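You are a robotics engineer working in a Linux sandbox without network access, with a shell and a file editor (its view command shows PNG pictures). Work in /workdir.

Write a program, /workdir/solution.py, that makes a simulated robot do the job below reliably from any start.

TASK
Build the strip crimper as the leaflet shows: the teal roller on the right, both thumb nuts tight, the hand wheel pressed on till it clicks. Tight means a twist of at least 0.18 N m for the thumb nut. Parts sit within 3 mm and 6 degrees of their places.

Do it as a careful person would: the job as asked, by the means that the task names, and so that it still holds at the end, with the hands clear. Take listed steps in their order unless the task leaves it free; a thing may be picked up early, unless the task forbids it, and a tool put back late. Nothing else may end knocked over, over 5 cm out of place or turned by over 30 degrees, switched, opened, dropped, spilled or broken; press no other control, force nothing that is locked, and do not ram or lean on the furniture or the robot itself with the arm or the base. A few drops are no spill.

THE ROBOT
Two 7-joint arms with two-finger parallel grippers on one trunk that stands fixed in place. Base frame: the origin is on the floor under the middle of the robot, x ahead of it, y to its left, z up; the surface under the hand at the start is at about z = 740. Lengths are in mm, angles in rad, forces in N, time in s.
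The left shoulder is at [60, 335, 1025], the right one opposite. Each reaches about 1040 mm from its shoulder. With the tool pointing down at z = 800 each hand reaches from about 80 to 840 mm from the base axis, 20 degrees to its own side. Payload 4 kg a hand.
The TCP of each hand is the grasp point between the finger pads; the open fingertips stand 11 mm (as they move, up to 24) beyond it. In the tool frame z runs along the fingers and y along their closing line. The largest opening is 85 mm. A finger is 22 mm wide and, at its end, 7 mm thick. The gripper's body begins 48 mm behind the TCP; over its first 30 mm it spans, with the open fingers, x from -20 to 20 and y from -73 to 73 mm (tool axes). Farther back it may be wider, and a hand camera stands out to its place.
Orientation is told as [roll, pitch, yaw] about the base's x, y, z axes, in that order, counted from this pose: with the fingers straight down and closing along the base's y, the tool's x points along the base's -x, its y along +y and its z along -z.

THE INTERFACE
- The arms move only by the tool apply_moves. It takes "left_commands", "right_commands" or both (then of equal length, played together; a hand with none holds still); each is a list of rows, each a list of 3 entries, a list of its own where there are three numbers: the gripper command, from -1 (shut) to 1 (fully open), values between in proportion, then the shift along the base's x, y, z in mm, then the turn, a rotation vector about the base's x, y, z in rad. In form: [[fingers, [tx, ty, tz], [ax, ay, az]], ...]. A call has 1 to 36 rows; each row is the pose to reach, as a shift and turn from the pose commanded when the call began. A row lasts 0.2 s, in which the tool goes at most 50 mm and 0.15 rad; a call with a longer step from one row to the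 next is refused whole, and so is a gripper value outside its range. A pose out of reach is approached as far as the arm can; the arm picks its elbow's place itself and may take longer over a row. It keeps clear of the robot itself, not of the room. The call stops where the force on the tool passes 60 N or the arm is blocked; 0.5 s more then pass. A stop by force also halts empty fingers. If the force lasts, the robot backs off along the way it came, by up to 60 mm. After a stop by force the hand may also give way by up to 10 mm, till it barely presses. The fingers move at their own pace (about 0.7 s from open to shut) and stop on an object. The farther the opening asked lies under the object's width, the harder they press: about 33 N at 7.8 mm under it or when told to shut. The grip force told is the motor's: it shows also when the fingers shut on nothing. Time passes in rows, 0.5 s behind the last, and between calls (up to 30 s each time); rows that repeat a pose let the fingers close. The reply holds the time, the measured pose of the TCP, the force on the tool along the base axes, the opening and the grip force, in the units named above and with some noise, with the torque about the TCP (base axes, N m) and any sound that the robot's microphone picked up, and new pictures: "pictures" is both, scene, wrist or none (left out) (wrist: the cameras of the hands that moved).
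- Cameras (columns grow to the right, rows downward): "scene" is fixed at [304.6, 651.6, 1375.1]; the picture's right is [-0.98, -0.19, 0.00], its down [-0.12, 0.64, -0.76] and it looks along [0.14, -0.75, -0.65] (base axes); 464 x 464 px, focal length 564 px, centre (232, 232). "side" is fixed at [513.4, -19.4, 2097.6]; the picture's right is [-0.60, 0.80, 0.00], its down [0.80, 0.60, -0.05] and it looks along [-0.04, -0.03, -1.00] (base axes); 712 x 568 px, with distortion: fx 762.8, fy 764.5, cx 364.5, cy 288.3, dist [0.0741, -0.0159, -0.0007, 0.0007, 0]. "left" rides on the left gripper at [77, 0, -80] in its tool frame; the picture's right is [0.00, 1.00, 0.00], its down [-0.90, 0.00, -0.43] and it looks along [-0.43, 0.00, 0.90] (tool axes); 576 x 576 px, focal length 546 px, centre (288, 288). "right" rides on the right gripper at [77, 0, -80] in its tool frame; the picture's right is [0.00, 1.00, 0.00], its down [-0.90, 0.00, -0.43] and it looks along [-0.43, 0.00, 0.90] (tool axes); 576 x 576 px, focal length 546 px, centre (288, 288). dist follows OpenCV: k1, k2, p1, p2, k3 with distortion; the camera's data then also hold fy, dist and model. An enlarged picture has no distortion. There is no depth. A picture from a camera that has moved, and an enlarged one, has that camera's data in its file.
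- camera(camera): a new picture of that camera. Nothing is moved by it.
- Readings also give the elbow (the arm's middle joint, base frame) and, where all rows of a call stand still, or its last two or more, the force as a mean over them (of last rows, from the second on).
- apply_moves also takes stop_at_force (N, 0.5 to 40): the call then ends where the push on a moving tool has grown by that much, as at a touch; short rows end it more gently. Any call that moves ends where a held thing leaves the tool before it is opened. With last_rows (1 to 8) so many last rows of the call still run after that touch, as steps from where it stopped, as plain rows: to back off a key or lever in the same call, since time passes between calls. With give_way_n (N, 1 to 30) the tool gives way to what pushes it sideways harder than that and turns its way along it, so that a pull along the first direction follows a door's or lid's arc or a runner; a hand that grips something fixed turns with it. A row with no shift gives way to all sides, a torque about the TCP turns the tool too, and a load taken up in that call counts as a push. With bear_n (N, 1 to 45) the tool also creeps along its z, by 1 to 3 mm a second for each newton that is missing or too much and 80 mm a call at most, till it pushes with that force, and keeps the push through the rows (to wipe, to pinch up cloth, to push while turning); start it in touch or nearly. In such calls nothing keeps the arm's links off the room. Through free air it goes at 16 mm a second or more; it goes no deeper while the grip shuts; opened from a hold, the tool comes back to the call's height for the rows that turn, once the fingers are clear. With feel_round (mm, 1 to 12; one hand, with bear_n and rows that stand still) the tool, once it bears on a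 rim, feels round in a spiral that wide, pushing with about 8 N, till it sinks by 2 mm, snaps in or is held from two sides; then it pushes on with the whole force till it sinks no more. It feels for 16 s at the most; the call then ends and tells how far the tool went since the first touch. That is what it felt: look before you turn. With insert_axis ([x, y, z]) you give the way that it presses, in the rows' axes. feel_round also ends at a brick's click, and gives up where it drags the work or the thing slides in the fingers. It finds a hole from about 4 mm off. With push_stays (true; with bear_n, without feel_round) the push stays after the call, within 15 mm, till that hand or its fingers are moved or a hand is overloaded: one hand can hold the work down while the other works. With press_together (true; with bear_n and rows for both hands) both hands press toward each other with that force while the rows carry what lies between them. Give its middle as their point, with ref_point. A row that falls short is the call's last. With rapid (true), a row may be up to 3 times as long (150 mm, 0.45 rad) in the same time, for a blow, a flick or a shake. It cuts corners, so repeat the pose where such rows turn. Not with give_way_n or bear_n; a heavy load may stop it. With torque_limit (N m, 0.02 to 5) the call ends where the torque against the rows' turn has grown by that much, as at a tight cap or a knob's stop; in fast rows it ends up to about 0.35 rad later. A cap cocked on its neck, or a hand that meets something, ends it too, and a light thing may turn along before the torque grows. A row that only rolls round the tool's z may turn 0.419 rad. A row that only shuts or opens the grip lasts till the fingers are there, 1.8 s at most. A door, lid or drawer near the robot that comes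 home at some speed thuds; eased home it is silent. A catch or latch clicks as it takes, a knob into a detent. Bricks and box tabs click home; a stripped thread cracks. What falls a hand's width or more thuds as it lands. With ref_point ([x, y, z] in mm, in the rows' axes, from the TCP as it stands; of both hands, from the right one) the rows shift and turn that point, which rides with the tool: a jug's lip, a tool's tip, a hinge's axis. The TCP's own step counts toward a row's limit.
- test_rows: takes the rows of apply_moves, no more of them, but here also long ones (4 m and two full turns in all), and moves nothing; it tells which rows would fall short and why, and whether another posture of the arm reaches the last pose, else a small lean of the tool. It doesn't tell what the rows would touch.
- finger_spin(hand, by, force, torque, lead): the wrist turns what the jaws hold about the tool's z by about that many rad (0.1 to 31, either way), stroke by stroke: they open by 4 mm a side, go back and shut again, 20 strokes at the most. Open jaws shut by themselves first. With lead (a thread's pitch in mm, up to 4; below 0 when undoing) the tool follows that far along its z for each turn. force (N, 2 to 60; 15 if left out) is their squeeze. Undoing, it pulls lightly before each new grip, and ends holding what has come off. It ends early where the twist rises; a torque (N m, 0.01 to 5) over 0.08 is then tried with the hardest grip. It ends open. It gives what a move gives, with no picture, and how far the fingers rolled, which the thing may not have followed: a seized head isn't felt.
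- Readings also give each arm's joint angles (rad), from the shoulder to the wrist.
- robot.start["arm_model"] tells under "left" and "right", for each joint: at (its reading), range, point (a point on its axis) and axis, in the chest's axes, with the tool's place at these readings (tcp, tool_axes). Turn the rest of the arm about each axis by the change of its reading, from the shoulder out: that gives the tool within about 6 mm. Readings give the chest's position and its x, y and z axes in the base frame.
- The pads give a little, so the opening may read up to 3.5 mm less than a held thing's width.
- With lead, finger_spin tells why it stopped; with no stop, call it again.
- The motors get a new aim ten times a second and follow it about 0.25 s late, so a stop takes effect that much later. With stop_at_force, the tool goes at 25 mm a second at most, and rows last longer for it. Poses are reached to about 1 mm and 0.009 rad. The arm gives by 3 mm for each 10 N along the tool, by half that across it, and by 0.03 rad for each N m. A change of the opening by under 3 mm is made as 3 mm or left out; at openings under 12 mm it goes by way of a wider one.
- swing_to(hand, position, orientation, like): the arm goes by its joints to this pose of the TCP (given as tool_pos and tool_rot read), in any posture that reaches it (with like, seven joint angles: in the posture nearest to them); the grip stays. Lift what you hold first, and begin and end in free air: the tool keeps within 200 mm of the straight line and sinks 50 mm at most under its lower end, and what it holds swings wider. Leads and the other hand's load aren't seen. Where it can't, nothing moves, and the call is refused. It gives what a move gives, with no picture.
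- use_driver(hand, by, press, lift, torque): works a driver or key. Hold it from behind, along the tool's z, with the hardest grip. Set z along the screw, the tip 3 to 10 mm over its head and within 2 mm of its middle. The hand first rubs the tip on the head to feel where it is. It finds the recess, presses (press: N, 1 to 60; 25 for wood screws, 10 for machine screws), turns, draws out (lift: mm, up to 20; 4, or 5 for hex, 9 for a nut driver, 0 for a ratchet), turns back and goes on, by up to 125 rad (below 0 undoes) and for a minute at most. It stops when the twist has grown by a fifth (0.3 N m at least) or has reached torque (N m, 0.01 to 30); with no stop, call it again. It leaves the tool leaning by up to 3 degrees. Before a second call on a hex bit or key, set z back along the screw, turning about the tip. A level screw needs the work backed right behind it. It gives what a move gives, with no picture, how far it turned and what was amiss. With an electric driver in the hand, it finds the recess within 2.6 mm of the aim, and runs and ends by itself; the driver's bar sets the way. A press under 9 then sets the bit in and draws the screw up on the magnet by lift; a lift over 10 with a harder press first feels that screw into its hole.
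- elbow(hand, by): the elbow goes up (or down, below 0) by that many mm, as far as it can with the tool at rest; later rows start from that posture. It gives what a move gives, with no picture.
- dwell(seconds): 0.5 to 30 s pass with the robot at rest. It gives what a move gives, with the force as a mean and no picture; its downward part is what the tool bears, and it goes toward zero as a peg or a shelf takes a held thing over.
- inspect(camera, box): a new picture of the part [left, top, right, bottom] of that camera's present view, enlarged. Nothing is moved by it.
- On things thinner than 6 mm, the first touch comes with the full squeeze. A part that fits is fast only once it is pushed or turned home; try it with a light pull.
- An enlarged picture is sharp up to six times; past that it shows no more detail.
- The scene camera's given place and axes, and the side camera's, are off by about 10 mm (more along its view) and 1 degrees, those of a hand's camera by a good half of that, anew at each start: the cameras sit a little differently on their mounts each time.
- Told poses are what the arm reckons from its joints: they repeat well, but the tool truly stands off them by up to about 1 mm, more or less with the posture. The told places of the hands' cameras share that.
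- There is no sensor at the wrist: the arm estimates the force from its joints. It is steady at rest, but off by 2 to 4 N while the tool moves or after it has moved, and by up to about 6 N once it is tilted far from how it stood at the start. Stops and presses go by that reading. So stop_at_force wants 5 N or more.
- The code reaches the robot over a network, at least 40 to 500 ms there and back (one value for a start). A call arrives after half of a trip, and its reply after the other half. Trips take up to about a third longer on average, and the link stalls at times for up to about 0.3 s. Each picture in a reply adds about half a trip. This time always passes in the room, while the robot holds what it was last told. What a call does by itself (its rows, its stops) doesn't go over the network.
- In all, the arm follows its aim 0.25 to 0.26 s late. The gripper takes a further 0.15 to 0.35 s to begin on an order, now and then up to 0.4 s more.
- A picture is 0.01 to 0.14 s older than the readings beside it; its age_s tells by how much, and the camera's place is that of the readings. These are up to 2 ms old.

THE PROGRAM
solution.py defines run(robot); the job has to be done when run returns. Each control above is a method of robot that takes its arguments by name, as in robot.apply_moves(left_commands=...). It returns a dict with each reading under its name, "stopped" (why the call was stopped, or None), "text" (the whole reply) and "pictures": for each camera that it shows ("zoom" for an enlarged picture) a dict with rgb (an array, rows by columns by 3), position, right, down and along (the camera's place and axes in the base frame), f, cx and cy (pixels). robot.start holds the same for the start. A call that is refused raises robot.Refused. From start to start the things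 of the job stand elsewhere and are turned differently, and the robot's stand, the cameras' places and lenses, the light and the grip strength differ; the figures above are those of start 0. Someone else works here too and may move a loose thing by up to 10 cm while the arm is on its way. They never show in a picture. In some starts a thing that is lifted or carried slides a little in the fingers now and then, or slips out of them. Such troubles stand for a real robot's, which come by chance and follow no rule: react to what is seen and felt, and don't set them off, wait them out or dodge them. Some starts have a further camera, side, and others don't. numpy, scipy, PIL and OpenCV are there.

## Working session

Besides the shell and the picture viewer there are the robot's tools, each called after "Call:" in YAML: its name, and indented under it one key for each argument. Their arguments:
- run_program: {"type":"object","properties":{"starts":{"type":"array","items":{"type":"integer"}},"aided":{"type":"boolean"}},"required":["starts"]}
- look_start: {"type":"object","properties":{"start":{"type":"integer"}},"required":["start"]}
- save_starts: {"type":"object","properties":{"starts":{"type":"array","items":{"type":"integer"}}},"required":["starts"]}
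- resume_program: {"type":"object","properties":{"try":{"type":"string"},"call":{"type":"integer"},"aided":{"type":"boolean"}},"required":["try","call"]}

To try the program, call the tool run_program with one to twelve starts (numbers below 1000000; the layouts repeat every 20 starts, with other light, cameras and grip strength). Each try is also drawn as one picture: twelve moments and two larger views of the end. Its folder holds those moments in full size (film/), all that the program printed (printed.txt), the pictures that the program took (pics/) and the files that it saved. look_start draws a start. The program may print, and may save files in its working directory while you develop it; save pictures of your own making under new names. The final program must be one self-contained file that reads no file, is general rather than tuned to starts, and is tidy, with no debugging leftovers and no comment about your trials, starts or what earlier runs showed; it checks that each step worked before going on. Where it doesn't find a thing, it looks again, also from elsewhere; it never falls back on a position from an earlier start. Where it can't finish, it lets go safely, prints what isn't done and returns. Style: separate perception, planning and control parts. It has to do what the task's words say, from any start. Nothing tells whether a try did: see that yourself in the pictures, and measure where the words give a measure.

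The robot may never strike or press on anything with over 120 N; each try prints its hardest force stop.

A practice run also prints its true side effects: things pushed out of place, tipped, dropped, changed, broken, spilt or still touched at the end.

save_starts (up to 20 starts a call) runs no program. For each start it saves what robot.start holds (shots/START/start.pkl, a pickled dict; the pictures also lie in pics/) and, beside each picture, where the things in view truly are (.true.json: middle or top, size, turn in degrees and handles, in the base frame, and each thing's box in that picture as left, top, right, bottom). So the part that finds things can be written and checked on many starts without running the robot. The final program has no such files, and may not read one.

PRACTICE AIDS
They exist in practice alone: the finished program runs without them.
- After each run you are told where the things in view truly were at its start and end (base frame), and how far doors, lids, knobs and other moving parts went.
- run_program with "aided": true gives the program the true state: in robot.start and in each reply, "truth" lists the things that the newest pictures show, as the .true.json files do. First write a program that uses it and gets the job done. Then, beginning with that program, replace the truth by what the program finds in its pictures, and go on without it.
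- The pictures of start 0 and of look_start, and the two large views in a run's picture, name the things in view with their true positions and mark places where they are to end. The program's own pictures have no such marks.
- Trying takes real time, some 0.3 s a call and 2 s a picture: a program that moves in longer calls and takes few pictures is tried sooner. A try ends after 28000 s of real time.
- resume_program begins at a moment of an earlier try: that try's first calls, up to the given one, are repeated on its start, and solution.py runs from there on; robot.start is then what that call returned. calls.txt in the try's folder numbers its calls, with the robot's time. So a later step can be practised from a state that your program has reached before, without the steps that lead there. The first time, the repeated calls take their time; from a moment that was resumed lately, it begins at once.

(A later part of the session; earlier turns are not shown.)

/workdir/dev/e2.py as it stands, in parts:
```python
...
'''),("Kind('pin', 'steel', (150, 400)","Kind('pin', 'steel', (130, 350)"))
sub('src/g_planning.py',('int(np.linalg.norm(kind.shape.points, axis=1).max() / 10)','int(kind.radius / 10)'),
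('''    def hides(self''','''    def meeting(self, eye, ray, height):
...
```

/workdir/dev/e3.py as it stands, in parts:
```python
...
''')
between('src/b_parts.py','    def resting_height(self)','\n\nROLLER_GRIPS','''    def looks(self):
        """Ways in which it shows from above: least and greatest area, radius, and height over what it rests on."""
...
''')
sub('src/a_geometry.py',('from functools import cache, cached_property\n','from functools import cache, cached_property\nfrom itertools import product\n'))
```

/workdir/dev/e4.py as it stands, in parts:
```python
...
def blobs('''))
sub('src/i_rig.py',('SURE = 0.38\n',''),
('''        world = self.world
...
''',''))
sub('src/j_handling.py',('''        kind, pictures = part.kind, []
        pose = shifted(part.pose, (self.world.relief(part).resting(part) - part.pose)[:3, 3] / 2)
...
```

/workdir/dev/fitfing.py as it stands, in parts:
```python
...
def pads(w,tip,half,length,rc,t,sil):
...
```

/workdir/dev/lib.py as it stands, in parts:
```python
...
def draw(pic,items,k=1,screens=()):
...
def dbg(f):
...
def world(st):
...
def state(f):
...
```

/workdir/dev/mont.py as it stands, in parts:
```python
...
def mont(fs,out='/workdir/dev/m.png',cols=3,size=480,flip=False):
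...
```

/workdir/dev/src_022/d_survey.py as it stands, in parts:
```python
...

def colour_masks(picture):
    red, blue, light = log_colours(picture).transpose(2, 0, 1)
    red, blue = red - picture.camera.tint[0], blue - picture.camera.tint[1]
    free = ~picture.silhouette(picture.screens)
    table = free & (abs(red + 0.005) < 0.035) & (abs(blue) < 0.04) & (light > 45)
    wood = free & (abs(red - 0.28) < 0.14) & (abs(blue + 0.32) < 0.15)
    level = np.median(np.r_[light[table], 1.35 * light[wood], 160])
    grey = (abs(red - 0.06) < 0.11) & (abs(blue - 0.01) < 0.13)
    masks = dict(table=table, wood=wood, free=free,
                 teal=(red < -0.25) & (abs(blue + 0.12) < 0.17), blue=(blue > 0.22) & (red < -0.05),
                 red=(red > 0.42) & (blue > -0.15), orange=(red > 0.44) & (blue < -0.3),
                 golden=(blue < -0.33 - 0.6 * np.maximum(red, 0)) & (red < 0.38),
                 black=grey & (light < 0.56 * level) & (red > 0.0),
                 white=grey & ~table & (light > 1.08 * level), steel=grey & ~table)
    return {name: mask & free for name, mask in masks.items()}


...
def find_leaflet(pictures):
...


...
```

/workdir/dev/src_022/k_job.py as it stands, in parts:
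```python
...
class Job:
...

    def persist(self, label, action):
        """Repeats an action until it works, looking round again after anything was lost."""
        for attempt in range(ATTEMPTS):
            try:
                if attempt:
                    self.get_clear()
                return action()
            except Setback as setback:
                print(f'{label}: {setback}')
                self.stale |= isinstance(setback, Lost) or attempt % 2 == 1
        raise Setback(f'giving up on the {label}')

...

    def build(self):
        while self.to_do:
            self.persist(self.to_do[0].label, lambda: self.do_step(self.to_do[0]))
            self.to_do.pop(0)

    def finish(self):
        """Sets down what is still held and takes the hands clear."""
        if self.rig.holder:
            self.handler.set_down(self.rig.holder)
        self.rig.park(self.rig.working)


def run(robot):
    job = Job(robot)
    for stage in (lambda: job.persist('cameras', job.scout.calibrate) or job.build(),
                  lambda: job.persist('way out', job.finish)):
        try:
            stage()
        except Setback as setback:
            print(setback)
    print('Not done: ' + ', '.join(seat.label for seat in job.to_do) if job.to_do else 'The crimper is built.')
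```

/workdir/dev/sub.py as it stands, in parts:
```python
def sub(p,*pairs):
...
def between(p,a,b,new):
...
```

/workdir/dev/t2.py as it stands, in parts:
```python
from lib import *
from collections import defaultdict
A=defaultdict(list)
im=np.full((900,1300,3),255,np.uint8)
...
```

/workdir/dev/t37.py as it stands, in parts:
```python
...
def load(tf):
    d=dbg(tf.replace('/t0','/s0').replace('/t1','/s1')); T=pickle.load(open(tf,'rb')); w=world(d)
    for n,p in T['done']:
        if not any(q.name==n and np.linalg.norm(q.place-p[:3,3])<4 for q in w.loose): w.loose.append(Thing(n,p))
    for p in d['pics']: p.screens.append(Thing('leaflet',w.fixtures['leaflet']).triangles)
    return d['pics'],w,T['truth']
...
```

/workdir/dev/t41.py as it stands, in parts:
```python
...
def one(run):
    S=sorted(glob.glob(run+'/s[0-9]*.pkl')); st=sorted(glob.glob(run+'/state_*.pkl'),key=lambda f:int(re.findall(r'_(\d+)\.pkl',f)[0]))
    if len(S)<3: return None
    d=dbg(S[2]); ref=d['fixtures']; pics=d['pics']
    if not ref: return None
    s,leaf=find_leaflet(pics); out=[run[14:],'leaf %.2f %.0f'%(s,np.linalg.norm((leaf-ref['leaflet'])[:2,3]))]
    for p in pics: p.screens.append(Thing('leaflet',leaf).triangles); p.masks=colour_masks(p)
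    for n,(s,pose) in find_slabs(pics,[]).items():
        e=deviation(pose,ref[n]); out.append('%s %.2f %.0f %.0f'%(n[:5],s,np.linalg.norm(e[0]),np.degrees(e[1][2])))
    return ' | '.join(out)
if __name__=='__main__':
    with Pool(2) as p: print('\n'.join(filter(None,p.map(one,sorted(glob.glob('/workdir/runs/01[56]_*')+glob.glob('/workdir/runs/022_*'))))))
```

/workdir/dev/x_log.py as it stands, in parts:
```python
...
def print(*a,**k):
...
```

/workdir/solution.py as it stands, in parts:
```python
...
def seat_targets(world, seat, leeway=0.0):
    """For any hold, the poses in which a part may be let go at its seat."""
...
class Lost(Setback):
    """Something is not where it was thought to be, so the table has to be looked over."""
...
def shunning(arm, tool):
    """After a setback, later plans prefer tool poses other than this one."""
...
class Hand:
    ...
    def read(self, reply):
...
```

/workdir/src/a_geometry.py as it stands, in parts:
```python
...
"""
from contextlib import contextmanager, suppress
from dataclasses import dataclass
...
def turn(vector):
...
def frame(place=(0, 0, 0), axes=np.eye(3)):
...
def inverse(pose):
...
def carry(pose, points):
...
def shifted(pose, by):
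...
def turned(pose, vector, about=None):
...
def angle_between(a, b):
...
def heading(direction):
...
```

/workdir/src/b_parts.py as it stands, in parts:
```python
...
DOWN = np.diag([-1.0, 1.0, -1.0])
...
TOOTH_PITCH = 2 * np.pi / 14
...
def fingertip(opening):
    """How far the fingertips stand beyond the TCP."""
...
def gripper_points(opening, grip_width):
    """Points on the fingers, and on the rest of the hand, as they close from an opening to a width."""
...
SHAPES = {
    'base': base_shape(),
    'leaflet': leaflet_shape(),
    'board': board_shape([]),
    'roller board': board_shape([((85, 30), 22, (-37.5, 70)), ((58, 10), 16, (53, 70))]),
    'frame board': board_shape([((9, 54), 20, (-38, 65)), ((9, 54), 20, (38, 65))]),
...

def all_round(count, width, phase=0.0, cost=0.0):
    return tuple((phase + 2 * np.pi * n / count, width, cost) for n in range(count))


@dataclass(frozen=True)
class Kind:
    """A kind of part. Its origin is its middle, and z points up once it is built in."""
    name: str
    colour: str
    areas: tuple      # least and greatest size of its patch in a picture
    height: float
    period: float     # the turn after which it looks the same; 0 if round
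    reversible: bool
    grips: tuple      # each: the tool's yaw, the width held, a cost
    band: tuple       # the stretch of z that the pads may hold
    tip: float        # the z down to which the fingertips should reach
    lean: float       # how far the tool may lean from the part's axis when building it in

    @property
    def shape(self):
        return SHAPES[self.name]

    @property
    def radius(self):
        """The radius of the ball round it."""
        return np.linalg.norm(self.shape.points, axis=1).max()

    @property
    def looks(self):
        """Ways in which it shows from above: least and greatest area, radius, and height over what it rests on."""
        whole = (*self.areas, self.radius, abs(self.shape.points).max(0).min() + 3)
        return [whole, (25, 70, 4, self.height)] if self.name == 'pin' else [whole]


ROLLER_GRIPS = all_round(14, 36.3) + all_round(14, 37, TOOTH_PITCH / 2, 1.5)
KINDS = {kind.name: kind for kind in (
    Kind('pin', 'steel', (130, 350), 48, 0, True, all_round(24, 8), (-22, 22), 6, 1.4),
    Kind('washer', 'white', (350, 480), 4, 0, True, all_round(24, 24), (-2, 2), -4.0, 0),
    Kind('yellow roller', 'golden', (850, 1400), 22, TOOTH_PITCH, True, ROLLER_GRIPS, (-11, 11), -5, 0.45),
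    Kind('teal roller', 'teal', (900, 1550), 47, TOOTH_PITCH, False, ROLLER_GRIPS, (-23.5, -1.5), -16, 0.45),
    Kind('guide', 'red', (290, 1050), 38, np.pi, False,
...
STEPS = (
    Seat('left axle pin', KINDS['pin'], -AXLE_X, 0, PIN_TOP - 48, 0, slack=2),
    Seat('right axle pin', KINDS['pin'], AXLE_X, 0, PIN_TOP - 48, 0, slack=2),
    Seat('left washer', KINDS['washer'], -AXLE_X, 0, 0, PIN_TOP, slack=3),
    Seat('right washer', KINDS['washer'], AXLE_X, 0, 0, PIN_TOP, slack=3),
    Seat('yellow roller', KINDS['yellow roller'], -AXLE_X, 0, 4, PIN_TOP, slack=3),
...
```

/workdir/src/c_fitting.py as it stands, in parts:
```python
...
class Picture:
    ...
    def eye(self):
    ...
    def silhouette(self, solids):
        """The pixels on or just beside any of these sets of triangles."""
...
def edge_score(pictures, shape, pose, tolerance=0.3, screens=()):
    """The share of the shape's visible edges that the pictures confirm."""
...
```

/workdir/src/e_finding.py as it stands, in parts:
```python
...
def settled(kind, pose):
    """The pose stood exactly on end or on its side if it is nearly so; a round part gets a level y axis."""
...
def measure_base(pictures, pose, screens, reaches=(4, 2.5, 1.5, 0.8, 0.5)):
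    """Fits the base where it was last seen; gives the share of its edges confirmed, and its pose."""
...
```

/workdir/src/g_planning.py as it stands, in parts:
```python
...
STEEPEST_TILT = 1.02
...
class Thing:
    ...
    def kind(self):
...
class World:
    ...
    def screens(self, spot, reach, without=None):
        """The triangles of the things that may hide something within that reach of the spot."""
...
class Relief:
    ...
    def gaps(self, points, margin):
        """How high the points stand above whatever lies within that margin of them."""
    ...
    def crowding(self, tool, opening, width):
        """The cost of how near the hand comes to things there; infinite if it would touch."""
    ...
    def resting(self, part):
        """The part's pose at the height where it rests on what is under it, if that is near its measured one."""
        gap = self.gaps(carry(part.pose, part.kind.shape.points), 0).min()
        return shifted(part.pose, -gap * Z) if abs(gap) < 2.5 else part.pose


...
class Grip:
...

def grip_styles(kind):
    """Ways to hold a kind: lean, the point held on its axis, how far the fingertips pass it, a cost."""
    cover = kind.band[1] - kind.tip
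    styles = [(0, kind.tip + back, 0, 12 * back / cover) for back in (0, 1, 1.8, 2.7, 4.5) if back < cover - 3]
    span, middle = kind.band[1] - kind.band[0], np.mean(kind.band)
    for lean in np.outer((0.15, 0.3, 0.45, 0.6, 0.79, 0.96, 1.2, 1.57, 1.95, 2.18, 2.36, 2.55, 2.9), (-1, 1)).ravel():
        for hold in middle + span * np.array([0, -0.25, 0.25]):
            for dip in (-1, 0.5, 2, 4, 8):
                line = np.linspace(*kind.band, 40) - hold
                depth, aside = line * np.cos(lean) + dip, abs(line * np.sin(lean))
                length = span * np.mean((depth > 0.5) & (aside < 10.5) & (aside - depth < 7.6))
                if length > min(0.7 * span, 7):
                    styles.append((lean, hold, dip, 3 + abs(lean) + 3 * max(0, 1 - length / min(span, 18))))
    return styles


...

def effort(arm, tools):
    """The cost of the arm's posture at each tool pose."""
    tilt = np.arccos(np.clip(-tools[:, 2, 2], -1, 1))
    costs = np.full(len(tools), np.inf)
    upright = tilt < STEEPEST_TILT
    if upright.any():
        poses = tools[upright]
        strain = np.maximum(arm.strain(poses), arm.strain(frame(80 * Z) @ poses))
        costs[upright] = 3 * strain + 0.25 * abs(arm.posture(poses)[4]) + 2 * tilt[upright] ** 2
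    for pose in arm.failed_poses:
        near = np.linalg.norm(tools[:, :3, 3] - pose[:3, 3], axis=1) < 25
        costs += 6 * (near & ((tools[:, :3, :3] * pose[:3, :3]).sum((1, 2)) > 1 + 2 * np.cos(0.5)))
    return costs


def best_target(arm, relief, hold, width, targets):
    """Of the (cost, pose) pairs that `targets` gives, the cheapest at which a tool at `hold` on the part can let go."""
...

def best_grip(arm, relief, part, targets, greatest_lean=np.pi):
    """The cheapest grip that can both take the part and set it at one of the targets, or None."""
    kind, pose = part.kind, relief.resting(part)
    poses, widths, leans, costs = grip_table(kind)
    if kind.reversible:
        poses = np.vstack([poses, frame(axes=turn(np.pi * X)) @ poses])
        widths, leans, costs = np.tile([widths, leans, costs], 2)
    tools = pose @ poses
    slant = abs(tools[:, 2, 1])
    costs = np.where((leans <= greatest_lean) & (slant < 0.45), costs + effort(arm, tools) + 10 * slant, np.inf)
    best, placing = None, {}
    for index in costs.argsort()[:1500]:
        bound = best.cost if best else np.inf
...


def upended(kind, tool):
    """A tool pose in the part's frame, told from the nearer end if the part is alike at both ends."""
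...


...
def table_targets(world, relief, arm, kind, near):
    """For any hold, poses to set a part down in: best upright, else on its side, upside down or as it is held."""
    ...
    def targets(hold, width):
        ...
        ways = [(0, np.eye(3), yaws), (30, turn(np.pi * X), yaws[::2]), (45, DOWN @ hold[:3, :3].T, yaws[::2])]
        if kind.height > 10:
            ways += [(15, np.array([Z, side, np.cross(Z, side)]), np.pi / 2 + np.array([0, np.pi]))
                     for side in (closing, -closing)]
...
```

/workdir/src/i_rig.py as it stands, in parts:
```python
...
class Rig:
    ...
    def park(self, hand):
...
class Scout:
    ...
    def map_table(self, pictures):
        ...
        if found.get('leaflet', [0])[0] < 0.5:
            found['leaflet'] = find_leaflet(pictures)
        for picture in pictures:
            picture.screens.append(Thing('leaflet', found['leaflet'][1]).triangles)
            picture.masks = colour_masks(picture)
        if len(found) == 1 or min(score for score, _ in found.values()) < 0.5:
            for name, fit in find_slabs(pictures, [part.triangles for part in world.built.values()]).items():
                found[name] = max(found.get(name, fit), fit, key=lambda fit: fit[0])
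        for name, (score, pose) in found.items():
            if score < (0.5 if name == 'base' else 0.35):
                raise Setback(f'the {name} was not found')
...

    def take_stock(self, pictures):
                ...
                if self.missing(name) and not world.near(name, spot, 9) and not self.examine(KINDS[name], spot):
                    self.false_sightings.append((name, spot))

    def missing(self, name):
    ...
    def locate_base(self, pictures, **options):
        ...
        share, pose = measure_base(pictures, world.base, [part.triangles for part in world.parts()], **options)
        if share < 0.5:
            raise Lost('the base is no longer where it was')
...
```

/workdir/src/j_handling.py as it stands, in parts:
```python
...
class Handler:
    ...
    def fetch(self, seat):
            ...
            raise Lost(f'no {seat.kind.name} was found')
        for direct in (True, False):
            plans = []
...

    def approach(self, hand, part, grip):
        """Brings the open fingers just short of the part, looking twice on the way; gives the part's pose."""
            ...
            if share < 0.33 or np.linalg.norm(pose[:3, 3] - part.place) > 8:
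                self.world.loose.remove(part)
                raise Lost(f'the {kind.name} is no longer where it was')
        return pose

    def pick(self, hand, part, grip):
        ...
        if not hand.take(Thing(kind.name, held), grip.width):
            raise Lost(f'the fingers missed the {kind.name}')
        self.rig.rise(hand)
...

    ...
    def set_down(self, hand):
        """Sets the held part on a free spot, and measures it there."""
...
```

```bash
cd /workdir/dev; python - <<'E'
from sub import *
sub('src/d_survey.py',('def colour_masks(picture):','def colour_masks(picture, ignored=()):'),('picture.silhouette(picture.screens)','picture.silhouette([*picture.screens, *ignored])'))
sub('src/i_rig.py',('''            found['leaflet'] = find_leaflet(pictures)
        for picture in pictures:
            picture.screens.append(Thing('leaflet', found['leaflet'][1]).triangles)
            picture.masks = colour_masks(picture)
''','''            for picture in pictures:
                picture.masks = colour_masks(picture)
            found['leaflet'] = find_leaflet(pictures)
        for picture in pictures:
            picture.masks = colour_masks(picture, [Thing('leaflet', found['leaflet'][1]).triangles])
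'''))
sub('dev/t41.py',("pics=d['pics']","pics=dbg(S[0])['pics']"),("if len(S)<3: return None\n    d=dbg(S[2])","if len(st)<2: return None\n    d=state(st[1])[0]"),("p.screens.append(Thing('leaflet',leaf).triangles); p.masks=colour_masks(p)","p.masks=colour_masks(p,[Thing('leaflet',leaf).triangles])"))
sub('dev/t37.py',("p.screens.append(Thing('leaflet',w.fixtures['leaflet']).triangles)","p.masks=colour_masks(p,[Thing('leaflet',w.fixtures['leaflet']).triangles])"))
E
time python t41.py
```

```text
015_start20 | leaf 0.86 0 | rolle 0.69 0 0 | frame 1.00 0 -180 | base 0.80 1 0
015_start21 | leaf 0.73 0 | rolle 0.73 0 0 | frame 1.00 1 180 | base 0.65 0 0
015_start22 | leaf 0.82 0 | rolle 0.65 0 -0 | frame 1.00 0 -180 | base 0.75 0 -0
015_start24 | leaf 0.77 0 | rolle 0.66 0 -0 | frame 1.00 0 -180 | base 0.81 2 0
015_start25 | leaf 0.85 0 | rolle 0.68 0 0 | frame 1.00 0 -180 | base 0.86 1 -0
015_start27 | leaf 0.88 0 | rolle 0.75 0 -0 | frame 1.00 0 -180 | base 0.88 1 0
015_start29 | leaf 0.85 0 | rolle 0.74 0 0 | frame 1.00 0 -0 | base 0.84 1 -0
015_start30 | leaf 0.87 0 | rolle 0.66 0 -0 | frame 1.00 0 -180 | base 0.74 2 0
015_start31 | leaf 0.89 0 | rolle 0.75 0 0 | frame 1.00 0 180 | base 0.87 1 -0
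015_start33 | leaf 0.89 0 | rolle 0.74 0 -0 | frame 1.00 0 180 | base 0.86 1 0
016_start21 | leaf 0.72 583 | rolle 0.73 1 0 | frame 1.00 5 -180 | base 0.60 0 -0
016_start23 | leaf 0.81 0 | rolle 0.66 1 -0 | frame 1.00 1 -180 | base 0.83 0 0
016_start26 | leaf 0.71 2 | rolle 0.58 2 0 | frame 1.00 1 180 | base 0.79 2 -0
016_start28 | leaf 0.72 1 | rolle 0.69 2 0 | frame 1.00 2 -180 | base 0.62 1 0
016_start32 | leaf 0.83 2 | rolle 0.67 1 -0 | frame 1.00 1 -180 | base 0.81 2 0
016_start33 | leaf 0.87 1 | rolle 0.73 0 -0 | frame 1.00 1 -180 | base 0.86 1 -0
016_start34 | leaf 0.65 0 | rolle 0.64 2 0 | frame 1.00 0 -0 | base 0.59 1 0
022_start22 | leaf 0.80 0 | rolle 0.64 1 -0 | frame 1.00 0 0 | base 0.74 1 -0
022_start36 | leaf 0.73 2 | rolle 0.55 502 -177 | frame 1.00 502 177 | base 0.65 2 -0
real	1m34.656s
user	2m58.396s
sys	0m0.623s
```

```bash
cd /workdir; grep "fixtures\|mount" runs/016_start21/log.txt | head -14 | cut -c1-230;  grep "fixtures" runs/015_start21/log.txt runs/022_start21/log.txt | head -3 | cut -c1-230; cd dev; cat > t42.py <<'E'
from lib import *
pics=dbg(sorted(glob.glob('/workdir/runs/016_start21/s[0-9]*.pkl'))[0])['pics']
s,leaf=find_leaflet(pics); print(s,leaf[:3,3],np.degrees(heading(leaf[:,0])))
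mont([draw(p,[(SHAPES['leaflet'],leaf)]) for p in pics],cols=6,size=260)
E
python t42.py
```

```text
[3 4s] mount 0.84 59.1
[7 10s] mount 0.82 59.1
[42 56s] fixtures [('leaflet', [603.0, 58.0], -92), ('roller board', [399.0, 280.0], -90), ('frame board', [396.0, -229.0], 90), ('base', [384.0, 16.0], -122)]
[56 96s] fixtures [('leaflet', [603.0, 58.0], -92), ('roller board', [399.0, 279.0], -90), ('frame board', [396.0, -228.0], 90), ('base', [384.0, 16.0], -122)]
[67 130s] fixtures [('leaflet', [1002.0, -368.0], -90), ('roller board', [399.0, 279.0], -90), ('frame board', [401.0, -230.0], 90), ('base', [384.0, 16.0], -122)]
[192 325s] fixtures [('leaflet', [607.0, 57.0], -92), ('roller board', [399.0, 280.0], -90), ('frame board', [400.0, -230.0], 90), ('base', [384.0, 16.0], -122)]
[516 885s] fixtures [('leaflet', [607.0, 56.0], -92), ('roller board', [399.0, 279.0], -90), ('frame board', [400.0, -230.0], 90), ('base', [384.0, 16.0], -122)]
[591 1006s] fixtures [('leaflet', [607.0, 57.0], -91), ('roller board', [399.0, 279.0], -90), ('frame board', [401.0, -230.0], 90), ('base', [384.0, 16.0], -122)]
[682 1134s] fixtures [('leaflet', [607.0, 56.0], -92), ('roller board', [399.0, 279.0], -90), ('frame board', [400.0, -230.0], 90), ('base', [384.0, 16.0], -122)]
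[770 1278s] fixtures [('leaflet', [606.0, 57.0], -92), ('roller board', [399.0, 279.0], -90), ('frame board', [401.0, -230.0], 90), ('base', [384.0, 16.0], -122)]
[840 1392s] fixtures [('leaflet', [606.0, 57.0], -92), ('roller board', [399.0, 280.0], -90), ('frame board', [400.0, -230.0], 90), ('base', [384.0, 16.0], -122)]
[903 1486s] fixtures [('leaflet', [606.0, 57.0], -92), ('roller board', [399.0, 279.0], -90), ('frame board', [400.0, -230.0], 90), ('base', [384.0, 16.0], -122)]
[979 1605s] fixtures [('leaflet', [606.0, 56.0], -92), ('roller board', [399.0, 279.0], -90), ('frame board', [401.0, -230.0], 90), ('base', [384.0, 16.0], -122)]
[1065 1729s] fixtures [('leaflet', [606.0, 56.0], -92), ('roller board', [399.0, 279.0], -90), ('frame board', [400.0, -230.0], 90), ('base', [384.0, 16.0], -122)]
runs/015_start21/log.txt:[42 55s] fixtures [('leaflet', [603.0, 58.0], -92), ('roller board', [399.0, 280.0], -90), ('frame board', [396.0, -229.0], 90), ('base', [384.0, 16.0], -122)]
runs/015_start21/log.txt:[356 754s] fixtures [('leaflet', [605.0, 58.0], -92), ('roller board', [399.0, 280.0], -90), ('frame board', [396.0, -229.0], 90), ('base', [384.0, 16.0], -122)]
runs/015_start21/log.txt:[430 894s] fixtures [('leaflet', [604.0, 57.0], -92), ('roller board', [399.0, 280.0], -90), ('frame board', [396.0, -229.0], 90), ('base', [384.0, 16.0], -122)]
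0.7191926278751196 [603.305  57.691 740.416] -91.93163913282257
```

View /workdir/dev/m.png

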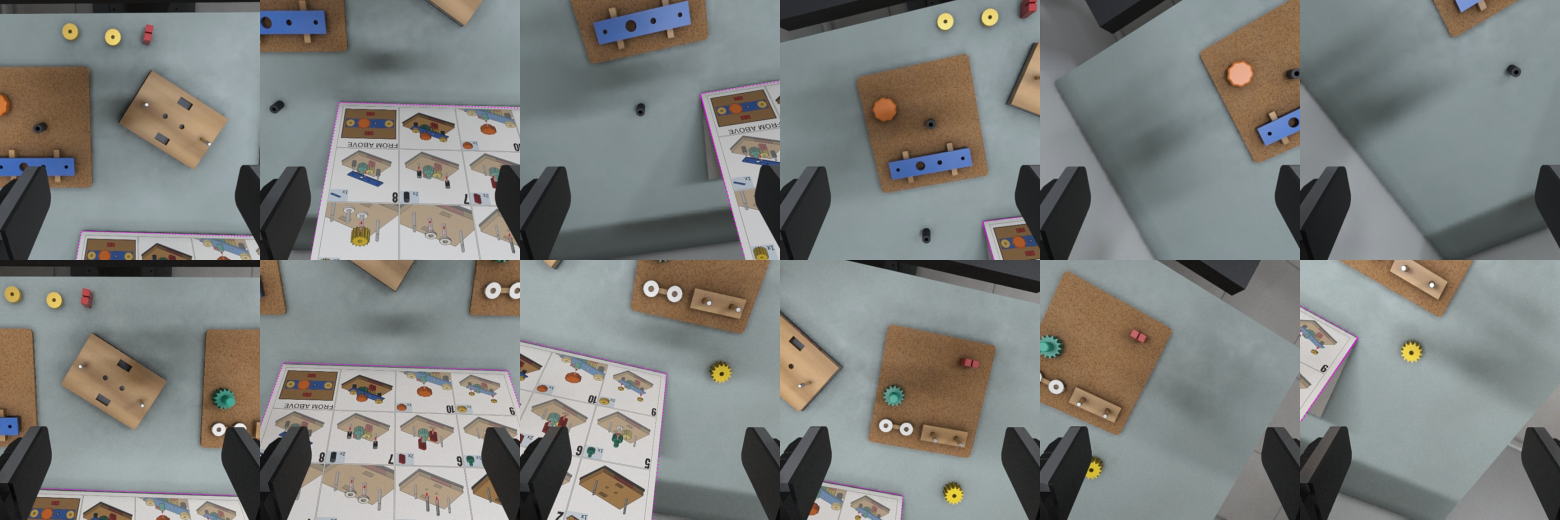

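```bash
cd /workdir/dev; cat > t43.py <<'E'
from lib import *
import time
from multiprocessing import Pool
R=pickle.load(open('r33.pkl','rb'))
ARMS=state(sorted(glob.glob('/workdir/runs/016_start33/state_*.pkl'))[0])[2]
def chain(w,part,log):
    seat=[s for s in STEPS if s.kind is part.kind][-1]
    for n in range(5):
        relief=w.relief(part)
        lifted_seat=lambda h,wd:[(0,frame((450,0,900),turn(a*Z))) for a in np.arange(12)*np.pi/6]
        for direct in (True,False):
            plans=[]
            for arm in ARMS:
                T=lifted_seat if direct else table_targets(w,relief,arm,part.kind,part.place)
                g=best_grip(arm,relief,part,T,part.kind.lean if direct else np.pi)
                if g: plans.append((g.cost,arm,g,T))
            if plans: break
        else: log.append('NOGRIP'); return False
        c,arm,g,T=min(plans,key=lambda p:p[0])
        log.append('%s%.0f(t%.0f)'%('D' if direct else 'i',c,np.degrees(angle_between((part.pose@g.pose)[:3,2],-Z))))
        if direct: return True
        part.pose=settled(part.kind,best_target(arm,relief,upended(part.kind,g.pose),g.width,T)[1]); log.append('->%.0f'%np.degrees(angle_between(part.pose[:3,2],Z)))
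    return False
def one(r):
    f,n,s,e,a,b,ok,dt,pose,c=r; d=pickle.load(open(f,'rb')); w=world(d['world'])
    w.loose=[p for p in w.loose if np.linalg.norm(p.place-c)>4]; part=Thing(n,settled(KINDS[n],pose)); w.loose.append(part); log=[]
    t0=time.process_time(); ok=chain(w,part,log)
    return f,n,d['truth'].get('tilt'),c,ok,log,time.process_time()-t0,pose
if __name__=='__main__':
    with Pool(2) as p: Q=p.map(one,[r for r in R if len(sys.argv)<2 or r[1] in sys.argv],1)
    ims=[]
    for f,n,t,c,ok,log,dt,pose in Q:
        if not ok or len(log)>1 or dt>5: print(f[18:30],n,t,c[2],' '.join(log),'%.0fs'%dt)
        if not ok:
            d=dbg(f); im=np.hstack([cv2.resize(draw(p,[(KINDS[n].shape,pose)]),(250,250),interpolation=cv2.INTER_AREA) for p in d['pics']]); cv2.putText(im,f[18:30],(3,14),0,.5,(0,255,255)); ims.append(im)
    print(len(Q),sum(q[4] for q in Q))
    if ims:
        ims=ims[:18]; ims+=[0*ims[0]]*(-len(ims)%3); cv2.imwrite('m.png',np.vstack([np.hstack(ims[i:i+3]) for i in range(0,len(ims),3)]))
E
time python t43.py
```

```text
start21/d043 yellow roller 90 759.0 i9(t56) ->0 D0(t0) 5s
start21/d064 spacer 90 748.0 i25(t15) ->90 i10(t35) ->0 D0(t0) 4s
start24/d038 washer 180 742.0 NOGRIP 3s
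start24/d054 guide 90 760.0 i23(t0) ->90 i11(t45) ->0 D1(t0) 2s
start24/d067 spacer 90 748.0 i11(t35) ->0 D0(t0) 2s
start27/d034 washer 0 766.0 NOGRIP 2s
start27/d066 spacer 79 774.0 i9(t34) ->0 D0(t0) 1s
start27/d076 wheel 65 779.0 i10(t31) ->0 D0(t0) 1s
start29/d021 pin 90 752.0 NOGRIP 2s
start29/d022 pin 90 752.0 NOGRIP 2s
start29/d044 teal roller 113 764.0 i22(t7) ->90 i9(t35) ->0 D0(t0) 6s
start29/d050 guide 90 776.0 i11(t45) ->0 D0(t0) 1s
start29/d055 guide 90 746.0 i21(t0) ->90 i9(t45) ->0 D0(t0) 1s
start29/d060 spacer 90 772.0 NOGRIP 1s
start29/d065 spacer 90 748.0 i10(t45) ->0 D0(t0) 2s
start29/d070 plate 0 742.0 NOGRIP 0s
start29/d075 nut 180 770.0 i43(t14) ->180 NOGRIP 3s
start29/d085 wheel 180 751.0 i27(t45) ->90 i9(t35) ->0 D0(t0) 3s
start30/d051 guide 90 746.0 NOGRIP 0s
start30/d058 spacer 90 772.0 i10(t56) ->0 D0(t0) 3s
start31/d038 washer 180 742.0 NOGRIP 2s
start31/d049 guide 90 746.0 i9(t45) ->0 D0(t0) 1s
start31/d054 guide 75 780.0 i23(t15) ->90 i10(t45) ->0 D0(t0) 2s
start31/d064 plate 4 771.0 NOGRIP 0s
start31/d069 nut 180 746.0 NOGRIP 1s
start31/d074 nut 90 752.0 NOGRIP 0s
81 69
real	0m35.344s
user	1m7.709s
sys	0m1.314s
```

View /workdir/dev/m.png

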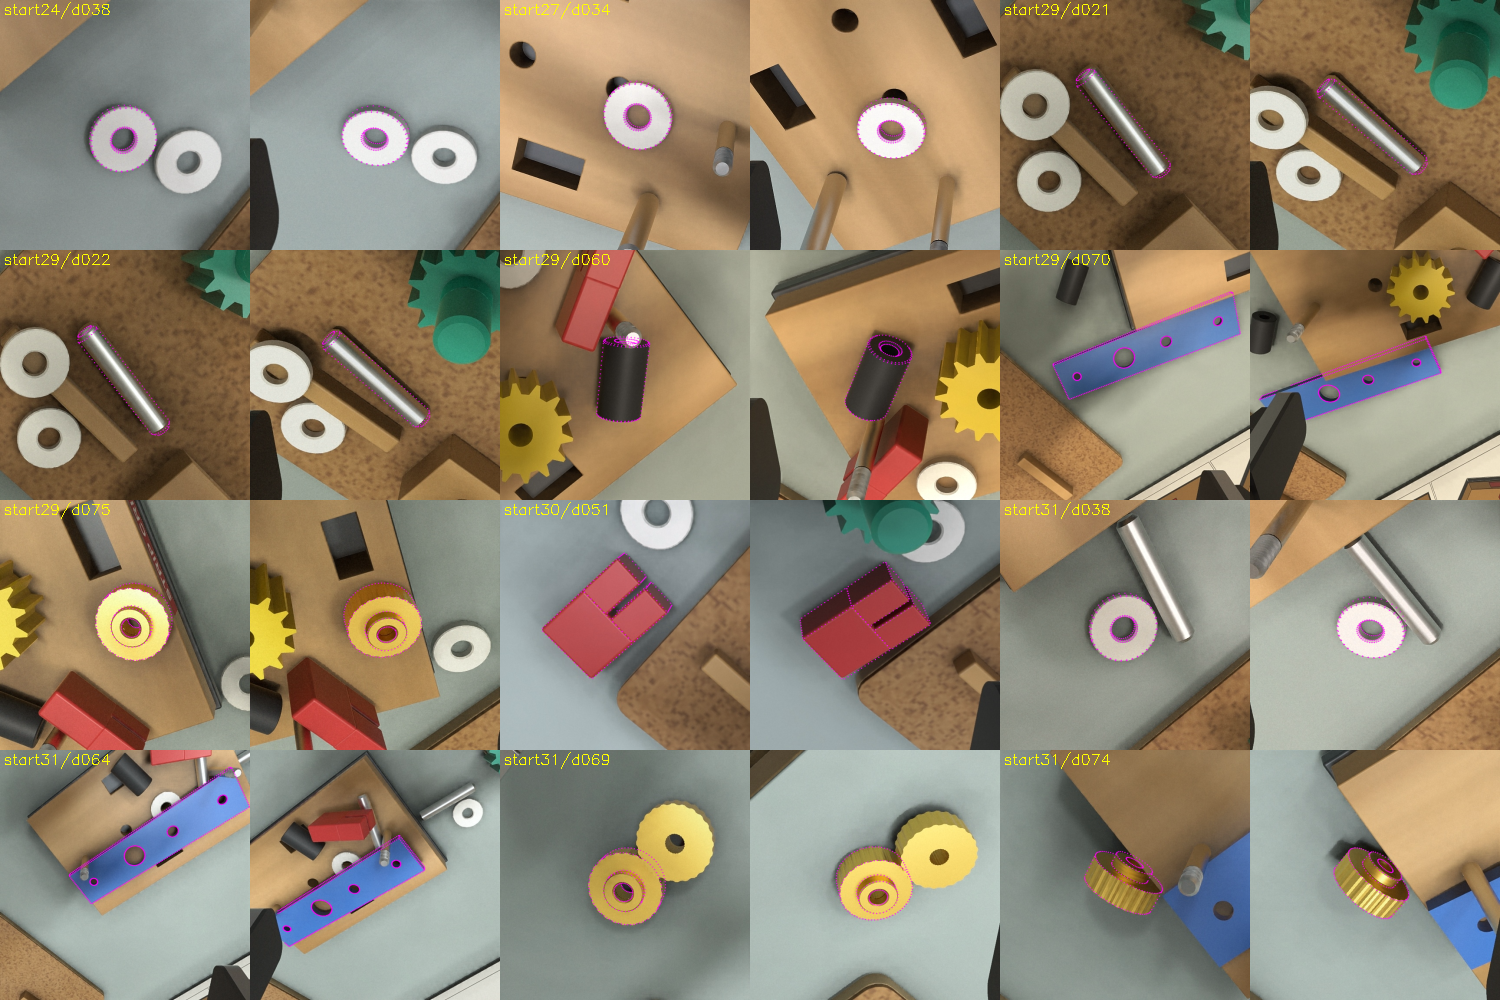

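```bash
cd /workdir/dev; cat > e6.py <<'E'
from sub import *
between('src/b_parts.py','def all_round(','@dataclass(frozen=True)\nclass Kind','''def all_round(count, width, breadth=0.0, phase=0.0, cost=0.0):
    return tuple((phase + 2 * np.pi * n / count, width, breadth, cost) for n in range(count))


''')
sub('src/b_parts.py',('''    grips: tuple      # each: the tool's yaw, the width held, a cost
    band: tuple       # the stretch of z that the pads may hold
''','''    sides: tuple      # each pair that the pads may hold: the tool's yaw, their distance, their breadth, a cost
    band: tuple       # the stretch of z that these sides cover
    ends: tuple       # the length and breadth of the end faces
'''))
between('src/b_parts.py','ROLLER_GRIPS = ','\n\n@dataclass(frozen=True)\nclass Seat','''TEETH = all_round(14, 36.3) + all_round(14, 37, phase=TOOTH_PITCH / 2, cost=1.5)
KINDS = {kind.name: kind for kind in (
    Kind('pin', 'steel', (130, 350), 48, 0, True, all_round(24, 8), (-22, 22), (5, 5), 6, 1.4),
    Kind('washer', 'white', (350, 480), 4, 0, True, all_round(24, 24), (-2, 2), (17, 17), -4.0, 0),
    Kind('yellow roller', 'golden', (850, 1400), 22, TOOTH_PITCH, True, TEETH, (-11, 11), (22, 22), -5, 0.45),
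    Kind('teal roller', 'teal', (900, 1550), 47, TOOTH_PITCH, False, TEETH, (-23.5, -1.5), (10, 10), -16, 0.45),
    Kind('guide', 'red', (290, 1050), 38, np.pi, False,
         all_round(2, 24, 11, np.pi / 2) + all_round(2, 12, 23, cost=1.0), (-18, 18), (23, 11), 1, 0.45),
    Kind('spacer', 'black', (200, 480), 27, 0, True, all_round(24, 16), (-13, 13), (11, 11), -3, 0.45),
    Kind('plate', 'blue', (3200, 4700), 5, 2 * np.pi, True, all_round(2, 32.3, 144), (-2.5, 2.5), (144, 32), -3.8, 0),
    Kind('nut', 'golden', (300, 600), 13, 0, False, all_round(24, 26), (-2.5, 6.5), (10, 10), -2, 0),
    Kind('wheel', 'orange', (750, 1350), 22, 2 * np.pi / 9, False,
         all_round(18, 39.4, phase=np.pi / 18), (-3, 9), (17, 17), -3, 0))}
''')
between('src/g_planning.py','def grip_styles(','def effort(','''def spread(length, spacing, most):
    """An odd number of values, evenly spread over that length round zero."""
    half = min(int(length / 2 / spacing), most)
    return np.arange(-half, half + 1) * length / 2 / max(half, 1)


@cache
def face_holds(length, breadth, width):
    """Tool poses that hold a pair of faces, in their frame (y across them, z along them), and a cost for each."""
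    leans = np.outer((0, 0.15, 0.3, 0.45, 0.6, 0.79, 0.96, 1.2, np.pi / 2, 1.95, 2.18, 2.36, 2.55, 2.9, np.pi), (-1, 1))
    lean, x, z, aside, depth = (axis.ravel() for axis in np.meshgrid(
        leans.ravel()[1:-1], spread(0.7 * breadth, 6, 3), spread(0.6 * length, 5, 2), (0, -4, 4, -8, 8), (2.5, 5, 9)))
    poses = np.tile(np.eye(4), (len(lean), 1, 1))
    poses[:, :3, :3] = turn(np.outer(lean, Y)) @ DOWN
    poses[:, :3, 3] = np.c_[x, 0 * x, z] + np.einsum('nij,nj->ni', poses[:, :3, :3], np.c_[aside, 0 * x, depth - fingertip(width)])
    return poses, 3 + 0.2 * abs(aside) + abs(x) / 12


@cache
def grip_table(kind):
    """For each pair of faces of a kind: their distance, points on them, tool poses that hold them, and costs."""
    plain = frame((kind.tip * Z), DOWN)
    rows = []
    for yaw, width, breadth, cost in kind.sides:
        face = frame(np.mean(kind.band) * Z, turn(yaw * Z))
        poses, costs = face_holds(np.ptp(kind.band), breadth, width)
        best = [turned(shifted(plain, fingertip(width) * Z), yaw * Z)]
        best += [frame(axes=turn(np.pi * X)) @ best[0]] * kind.reversible
        rows.append((face, width, (breadth, np.ptp(kind.band)), np.vstack([best, face @ poses]), cost + np.r_[[0] * len(best), costs]))
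    for side in (-1, 1):
        face = frame(axes=turn(side * np.pi / 2 * X))
        poses, costs = face_holds(*kind.ends[::-1], kind.height)
        rows.append((face, kind.height, kind.ends, face @ poses, costs + 3))
    return [(width, carry(face, np.stack(np.meshgrid(spread(size[0], 1.5, 30), 0, spread(size[1], 0.8, 10)), -1).reshape(-1, 3)), poses, costs)
            for face, width, size, poses, costs in rows]


def looseness(tools, width, contact):
    """For each tool pose, the cost of how little of a face's points lies between the pads."""
    across, along = (np.einsum('nkj,nj->nk', contact - tools[:, None, :3, 3], tools[:, :3, axis]) for axis in (0, 2))
    depth = fingertip(width) - along
    held = (depth > 0.4) & (abs(across) < 10.5) & (abs(across) - depth < 7.6)
    (left, right), (shallow, deep) = ((np.where(held, v, 99).min(1), np.where(held, v, -99).max(1)) for v in (across, depth))
    share = np.hypot(right - left, deep - shallow) / min(np.linalg.norm(np.ptp(contact, axis=0)), 14)
    return np.where((deep > 2.2) & (share > 0.45), 4 * np.maximum(1 - share, 0) + 1.2 * np.maximum(4.5 - deep, 0), np.inf)


''')
between('src/g_planning.py','def best_grip(','def upended(','''def possible_grips(arm, relief, part, greatest_lean):
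    """Grips on a part, each raised as far as the fingertips need to clear what is under them."""
    kind, pose = part.kind, relief.resting(part)
    for width, contact, holds, costs in grip_table(kind):
        leans = np.arccos(np.clip(abs(holds[:, 2, 2]) if kind.reversible else -holds[:, 2, 2], -1, 1))
        tools = pose @ holds
        slant = abs(tools[:, 2, 1])
        usable = (leans < greatest_lean + 0.01) & (slant < 0.45) & (tools[:, 2, 2] < -np.cos(STEEPEST_TILT))
        if not usable.any():
            continue
        tools, costs = tools[usable], (costs + leans + 10 * slant)[usable] + effort(arm, tools[usable])
        for spare, extra in ((13, 0), (7, 1), (4, 3)):
            fingers = gripper_points(width + spare, width)[0]
            lifts = np.maximum(0.5 - relief.gaps(fingers @ tools[:, :3, :3].transpose(0, 2, 1) + tools[:, None, :3, 3], 1).min(1), 0)
            raised = tools.copy()
            raised[:, 2, 3] += lifts
            totals = costs + extra + np.minimum(0.5 * lifts, 1.5) + looseness(raised, width, carry(pose, contact))
            for hold, total in zip(inverse(pose) @ raised[np.isfinite(totals)], totals[np.isfinite(totals)]):
                yield Grip(hold, width, width + spare, total)


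def best_grip(arm, relief, part, targets, greatest_lean=np.pi):
    """The cheapest grip that can both take the part and set it at one of the targets, or None."""
    kind, pose = part.kind, relief.resting(part)
    best, placing = None, defaultdict(dict)
    for grip in sorted(possible_grips(arm, relief, part, greatest_lean), key=lambda grip: grip.cost):
        bound = best.cost if best else np.inf
        if grip.cost >= bound:
            break
        hold, tool = upended(kind, grip.pose), pose @ grip.pose
        alike = placing[grip.width, *hold[2 * (kind.period <= np.pi):3, :3].round(2).ravel()]
        place = tuple(inverse(hold)[:3, 3].round())
        if grip.cost + alike.get(place, 0 if len(alike) < 8 else np.inf) >= bound:
            continue
        grip.cost += max(relief.crowding(shifted(tool, -back * tool[:3, 2]), grip.opening, grip.width) for back in (0, 20))
        if grip.cost < bound:
            if place not in alike:
                alike[place] = best_target(arm, relief, hold, grip.width, targets)[0]
            grip.cost += alike[place]
            best = grip if grip.cost < bound else best
    return best


''')
sub('src/g_planning.py',("gap = self.gaps(carry(part.pose, part.kind.shape.points), 0).min()","gap = np.percentile(self.gaps(carry(part.pose, part.kind.shape.points), 0), 4)"),
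("        if kind.height > 10:\n","        if kind.height > 10 and abs(hold[2, 1]) < 0.5:\n"),
("placing[grip.width, *hold[2 * (kind.period <= np.pi):3, :3].round(2).ravel()]","placing[(grip.width, *hold[2 * (kind.period <= np.pi):3, :3].round(2).ravel())]"))
sub('src/a_geometry.py',('from contextlib','from collections import defaultdict\nfrom contextlib'))
E
python e6.py; time python t43.py
```

```text
start21/d043 yellow roller 90 759.0 i9(t56) ->0 D0(t0) 6s
start21/d064 spacer 90 748.0 i16(t57) ->0 D0(t0) 3s
start24/d054 guide 90 760.0 i23(t0) ->90 i10(t45) ->0 D1(t0) 12s
start24/d067 spacer 90 748.0 i11(t35) ->0 D0(t0) 3s
start27/d066 spacer 79 774.0 i10(t34) ->0 D0(t0) 3s
start27/d076 wheel 65 779.0 i11(t48) ->0 D0(t0) 2s
start29/d021 pin 90 752.0 i70(t21) ->90 D10(t35) 3s
start29/d022 pin 90 752.0 i68(t21) ->90 D10(t35) 3s
start29/d044 teal roller 113 764.0 i22(t7) ->90 i9(t35) ->0 D0(t0) 9s
start29/d050 guide 90 776.0 i10(t45) ->0 D0(t0) 4s
start29/d055 guide 90 746.0 i21(t0) ->90 i9(t45) ->0 D0(t0) 5s
start29/d060 spacer 90 772.0 NOGRIP 1s
start29/d065 spacer 90 748.0 i10(t45) ->0 D0(t0) 3s
start29/d075 nut 180 770.0 i30(t45) ->90 i12(t35) ->0 D1(t0) 4s
start29/d085 wheel 180 751.0 i27(t45) ->90 i9(t35) ->0 D1(t0) 4s
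start30/d051 guide 90 746.0 i23(t0) ->90 i12(t35) ->0 D0(t0) 6s
start30/d058 spacer 90 772.0 i11(t56) ->0 D0(t0) 4s
start31/d049 guide 90 746.0 i9(t45) ->0 D0(t0) 3s
start31/d054 guide 75 780.0 i15(t30) ->0 D0(t0) 6s
start31/d069 nut 180 746.0 i30(t34) ->90 i12(t45) ->0 D1(t0) 4s
start31/d074 nut 90 752.0 i19(t45) ->0 D1(t0) 1s
81 80
real	1m26.279s
user	2m41.135s
sys	0m7.423s
```

```bash
cd /workdir; grep -h "PRINT" runs/01[156]_*/log.txt runs/022_*/log.txt | sed 's/.*PRINT //; s/^[a-z ]*: //' | cut -c1-70 | sed 's/[0-9]\+//g' | sort | uniq -c | sort -rn | head -40; cd dev; cat > t44.py <<'E'
from lib import *
from multiprocessing import Pool
def one(f):
    d=dbg(f); s=edge_score(d['pics'],SHAPES['base'],d['pose'],0.5,d['screens']); o=[]
    for v in ((14,0,0),(0,25,0),(30,40,0)):
        o.append(measure_base(d['pics'],d['pose']@frame(v),d['screens']))
    return f,s,[x[0] for x in o if np.linalg.norm((x[1]-d['pose'])[:3,3])>3]
if __name__=='__main__':
    F=sorted(glob.glob('/workdir/runs/022_*/d*_base.pkl'))+sorted(glob.glob('/workdir/runs/015_*/d*_base.pkl'))[::4]
    with Pool(2) as p: R=p.map(one,F,4)
    print(len(R),np.percentile([r[1] for r in R],[0,1,5,25,50,75]),np.percentile(sum([r[2] for r in R],[]),[50,75,95,99,100]))
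    print([(r[0][14:30],round(r[1],2)) for r in sorted(R,key=lambda r:r[1])[:8]])
E
time python t44.py
```

```text
     28 no pin was found
     23 the left arm fell short
     22 the nut cannot be gripped where it lies
     18 the spacer is no longer where it was
     14 the right arm fell short
     14 no nut was found
     12 there is no place to set the washer down
     11 test drop
     11 no washer was found
     11 no spacer was found
     10 the pin cannot be gripped where it lies
      8 The crimper is built.
      6 the right arm was stopped: stopped in row  (right hand): the held thi
      5 the left thumb nut is not screwed tight
      4 there is no place to set the nut down
      4 the left arm was stopped: stopped in row  (left hand): the held thing
      4 no good grip on the spacer was found
      3 the pin is no longer where it was
      3 giving up on the right thumb nut
      3 Traceback (most recent call last):
      3 Not done: right thumb nut, hand wheel
      2 there is no place to set the spacer down
      2 the right thumb nut is not screwed tight
      2 the fingers met something beside the wheel
      2 the fingers met something beside the nut
      2 the base is no longer where it was
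      2 giving up on the right washer
      2 giving up on the right axle pin
      2 Not done: right washer, yellow roller, teal roller, far strip guide, n
      2 Not done: right axle pin, left washer, right washer, yellow roller, te
      2  in build
      1 the yellow roller is no longer where it was
      1 the top plate is not on its seat
      1 the teal roller is no longer where it was
      1 the right arm was stopped: stopped in row  (right hand): the held th
      1 the nut is no longer where it was
      1 the left spacer is not on its seat
      1 the left arm was stopped: stopped in row  (left hand): the held thin
      1 the fingers missed the pin
      1 the fingers missed the nut
94 [0.482 0.514 0.581 0.712 0.774 0.813] [0.174 0.272 0.427 0.538 0.569]
[('022_start22/d092', 0.48), ('015_start30/d130', 0.52), ('022_start22/d087', 0.55), ('015_start22/d089', 0.57), ('022_start22/d095', 0.57), ('022_start22/d090', 0.59), ('022_start22/d099', 0.6), ('022_start22/d097', 0.6)]
real	0m29.280s
user	0m55.419s
sys	0m0.879s
```

```bash
cd /workdir/dev; cat > e7.py <<'E'
from sub import *
between('src/j_handling.py','        for direct in (True, False):','    def approach(','''        in_the_way = [part for part in parts if (abs(carry(inverse(world.base), part.place)[:2]) < (90, 65)).all()]
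        for choice, direct in product((in_the_way, parts), (True, False)):
            plans = []
            for part, hand in product(choice, self.rig.hands):
                relief = world.relief(part)
                targets = (seat_targets(world, seat) if direct else
                           table_targets(world, relief, hand.arm, part.kind, part.place))
                grip = best_grip(hand.arm, relief, part, targets, seat.kind.lean if direct else np.pi)
                if grip:
                    plans.append((grip.cost + 0.5 * (hand is not self.rig.working), hand, part, grip))
            if plans:
                _, hand, part, grip = min(plans, key=lambda plan: plan[0])
                with shunning(hand.arm, part.pose @ grip.pose):
                    self.pick(hand, part, grip)
                return
        world.loose = [part for part in world.loose if part not in parts]
        raise Lost(f'the {seat.kind.name} cannot be gripped where it lies')

''')
sub('src/j_handling.py',('''                self.world.loose.remove(part)
                raise Lost(f'the {kind.name} is no longer''','''                self.world.loose.remove(part)
                self.scout.doubt(kind, part.place)
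                raise Lost(f'the {kind.name} is no longer'''),
('''            raise Lost(f'the fingers missed''','''            self.scout.doubt(kind, part.place)
            raise Lost(f'the fingers missed'''))
sub('src/i_rig.py',('''                    self.false_sightings.append((name, spot))
''','''                    self.doubt(KINDS[name], spot)

    def doubt(self, kind, spot):
        """Notes that no such part was found there, so that other places are tried first."""
        self.false_sightings.append((kind.name, spot))
'''),('if share < 0.5:','if share < 0.45:'),("(0.5 if name == 'base' else 0.35)","(0.45 if name == 'base' else 0.35)"))
between('src/k_job.py','    def build(self):',None,'''    def build(self):
        while self.to_do:
            self.persist(self.to_do[0].label, self.do_step, self.to_do[0])
            self.to_do.pop(0)

    def finish(self):
        """Sets down what is still held and takes the hands clear."""
        if self.rig.holder:
            self.handler.set_down(self.rig.holder)
        self.rig.park(self.rig.working)


def run(robot):
    job = Job(robot)
    with suppress(Setback):
        job.persist('cameras', job.scout.calibrate)
        job.build()
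    with suppress(Setback):
        job.persist('way out', job.finish)
    print('Not done: ' + ', '.join(seat.label for seat in job.to_do) if job.to_do else 'The crimper is built.')
''')
sub('src/k_job.py',('def persist(self, label, action):','def persist(self, label, action, *arguments):'),('return action()','return action(*arguments)'))
E
python e7.py; cd ..; python dev/build.py dev/x_log.py dev/x_drop.py; python -c "import ast;ast.parse(open('solution.py').read())"; cat dev/lg.sh
```

```text
#!/bin/bash
# usage: lg.sh run_dir from_pattern nlines
sed -e 's/stopped in row \([0-9]*\) ([a-z]* hand): the force on the tool changed[^|]*|/F@\1 |/' -e 's/apply_moves //' -e "s/{'stop_at_force': \([0-9]*\)}/saf\1/" -e 's/ | \[\] / /' -e 's/  */ /g' /workdir/runs/$1/log.txt | grep -A${3:-40} -m1 -- "$2" | cut -c1-${4:-260}
```

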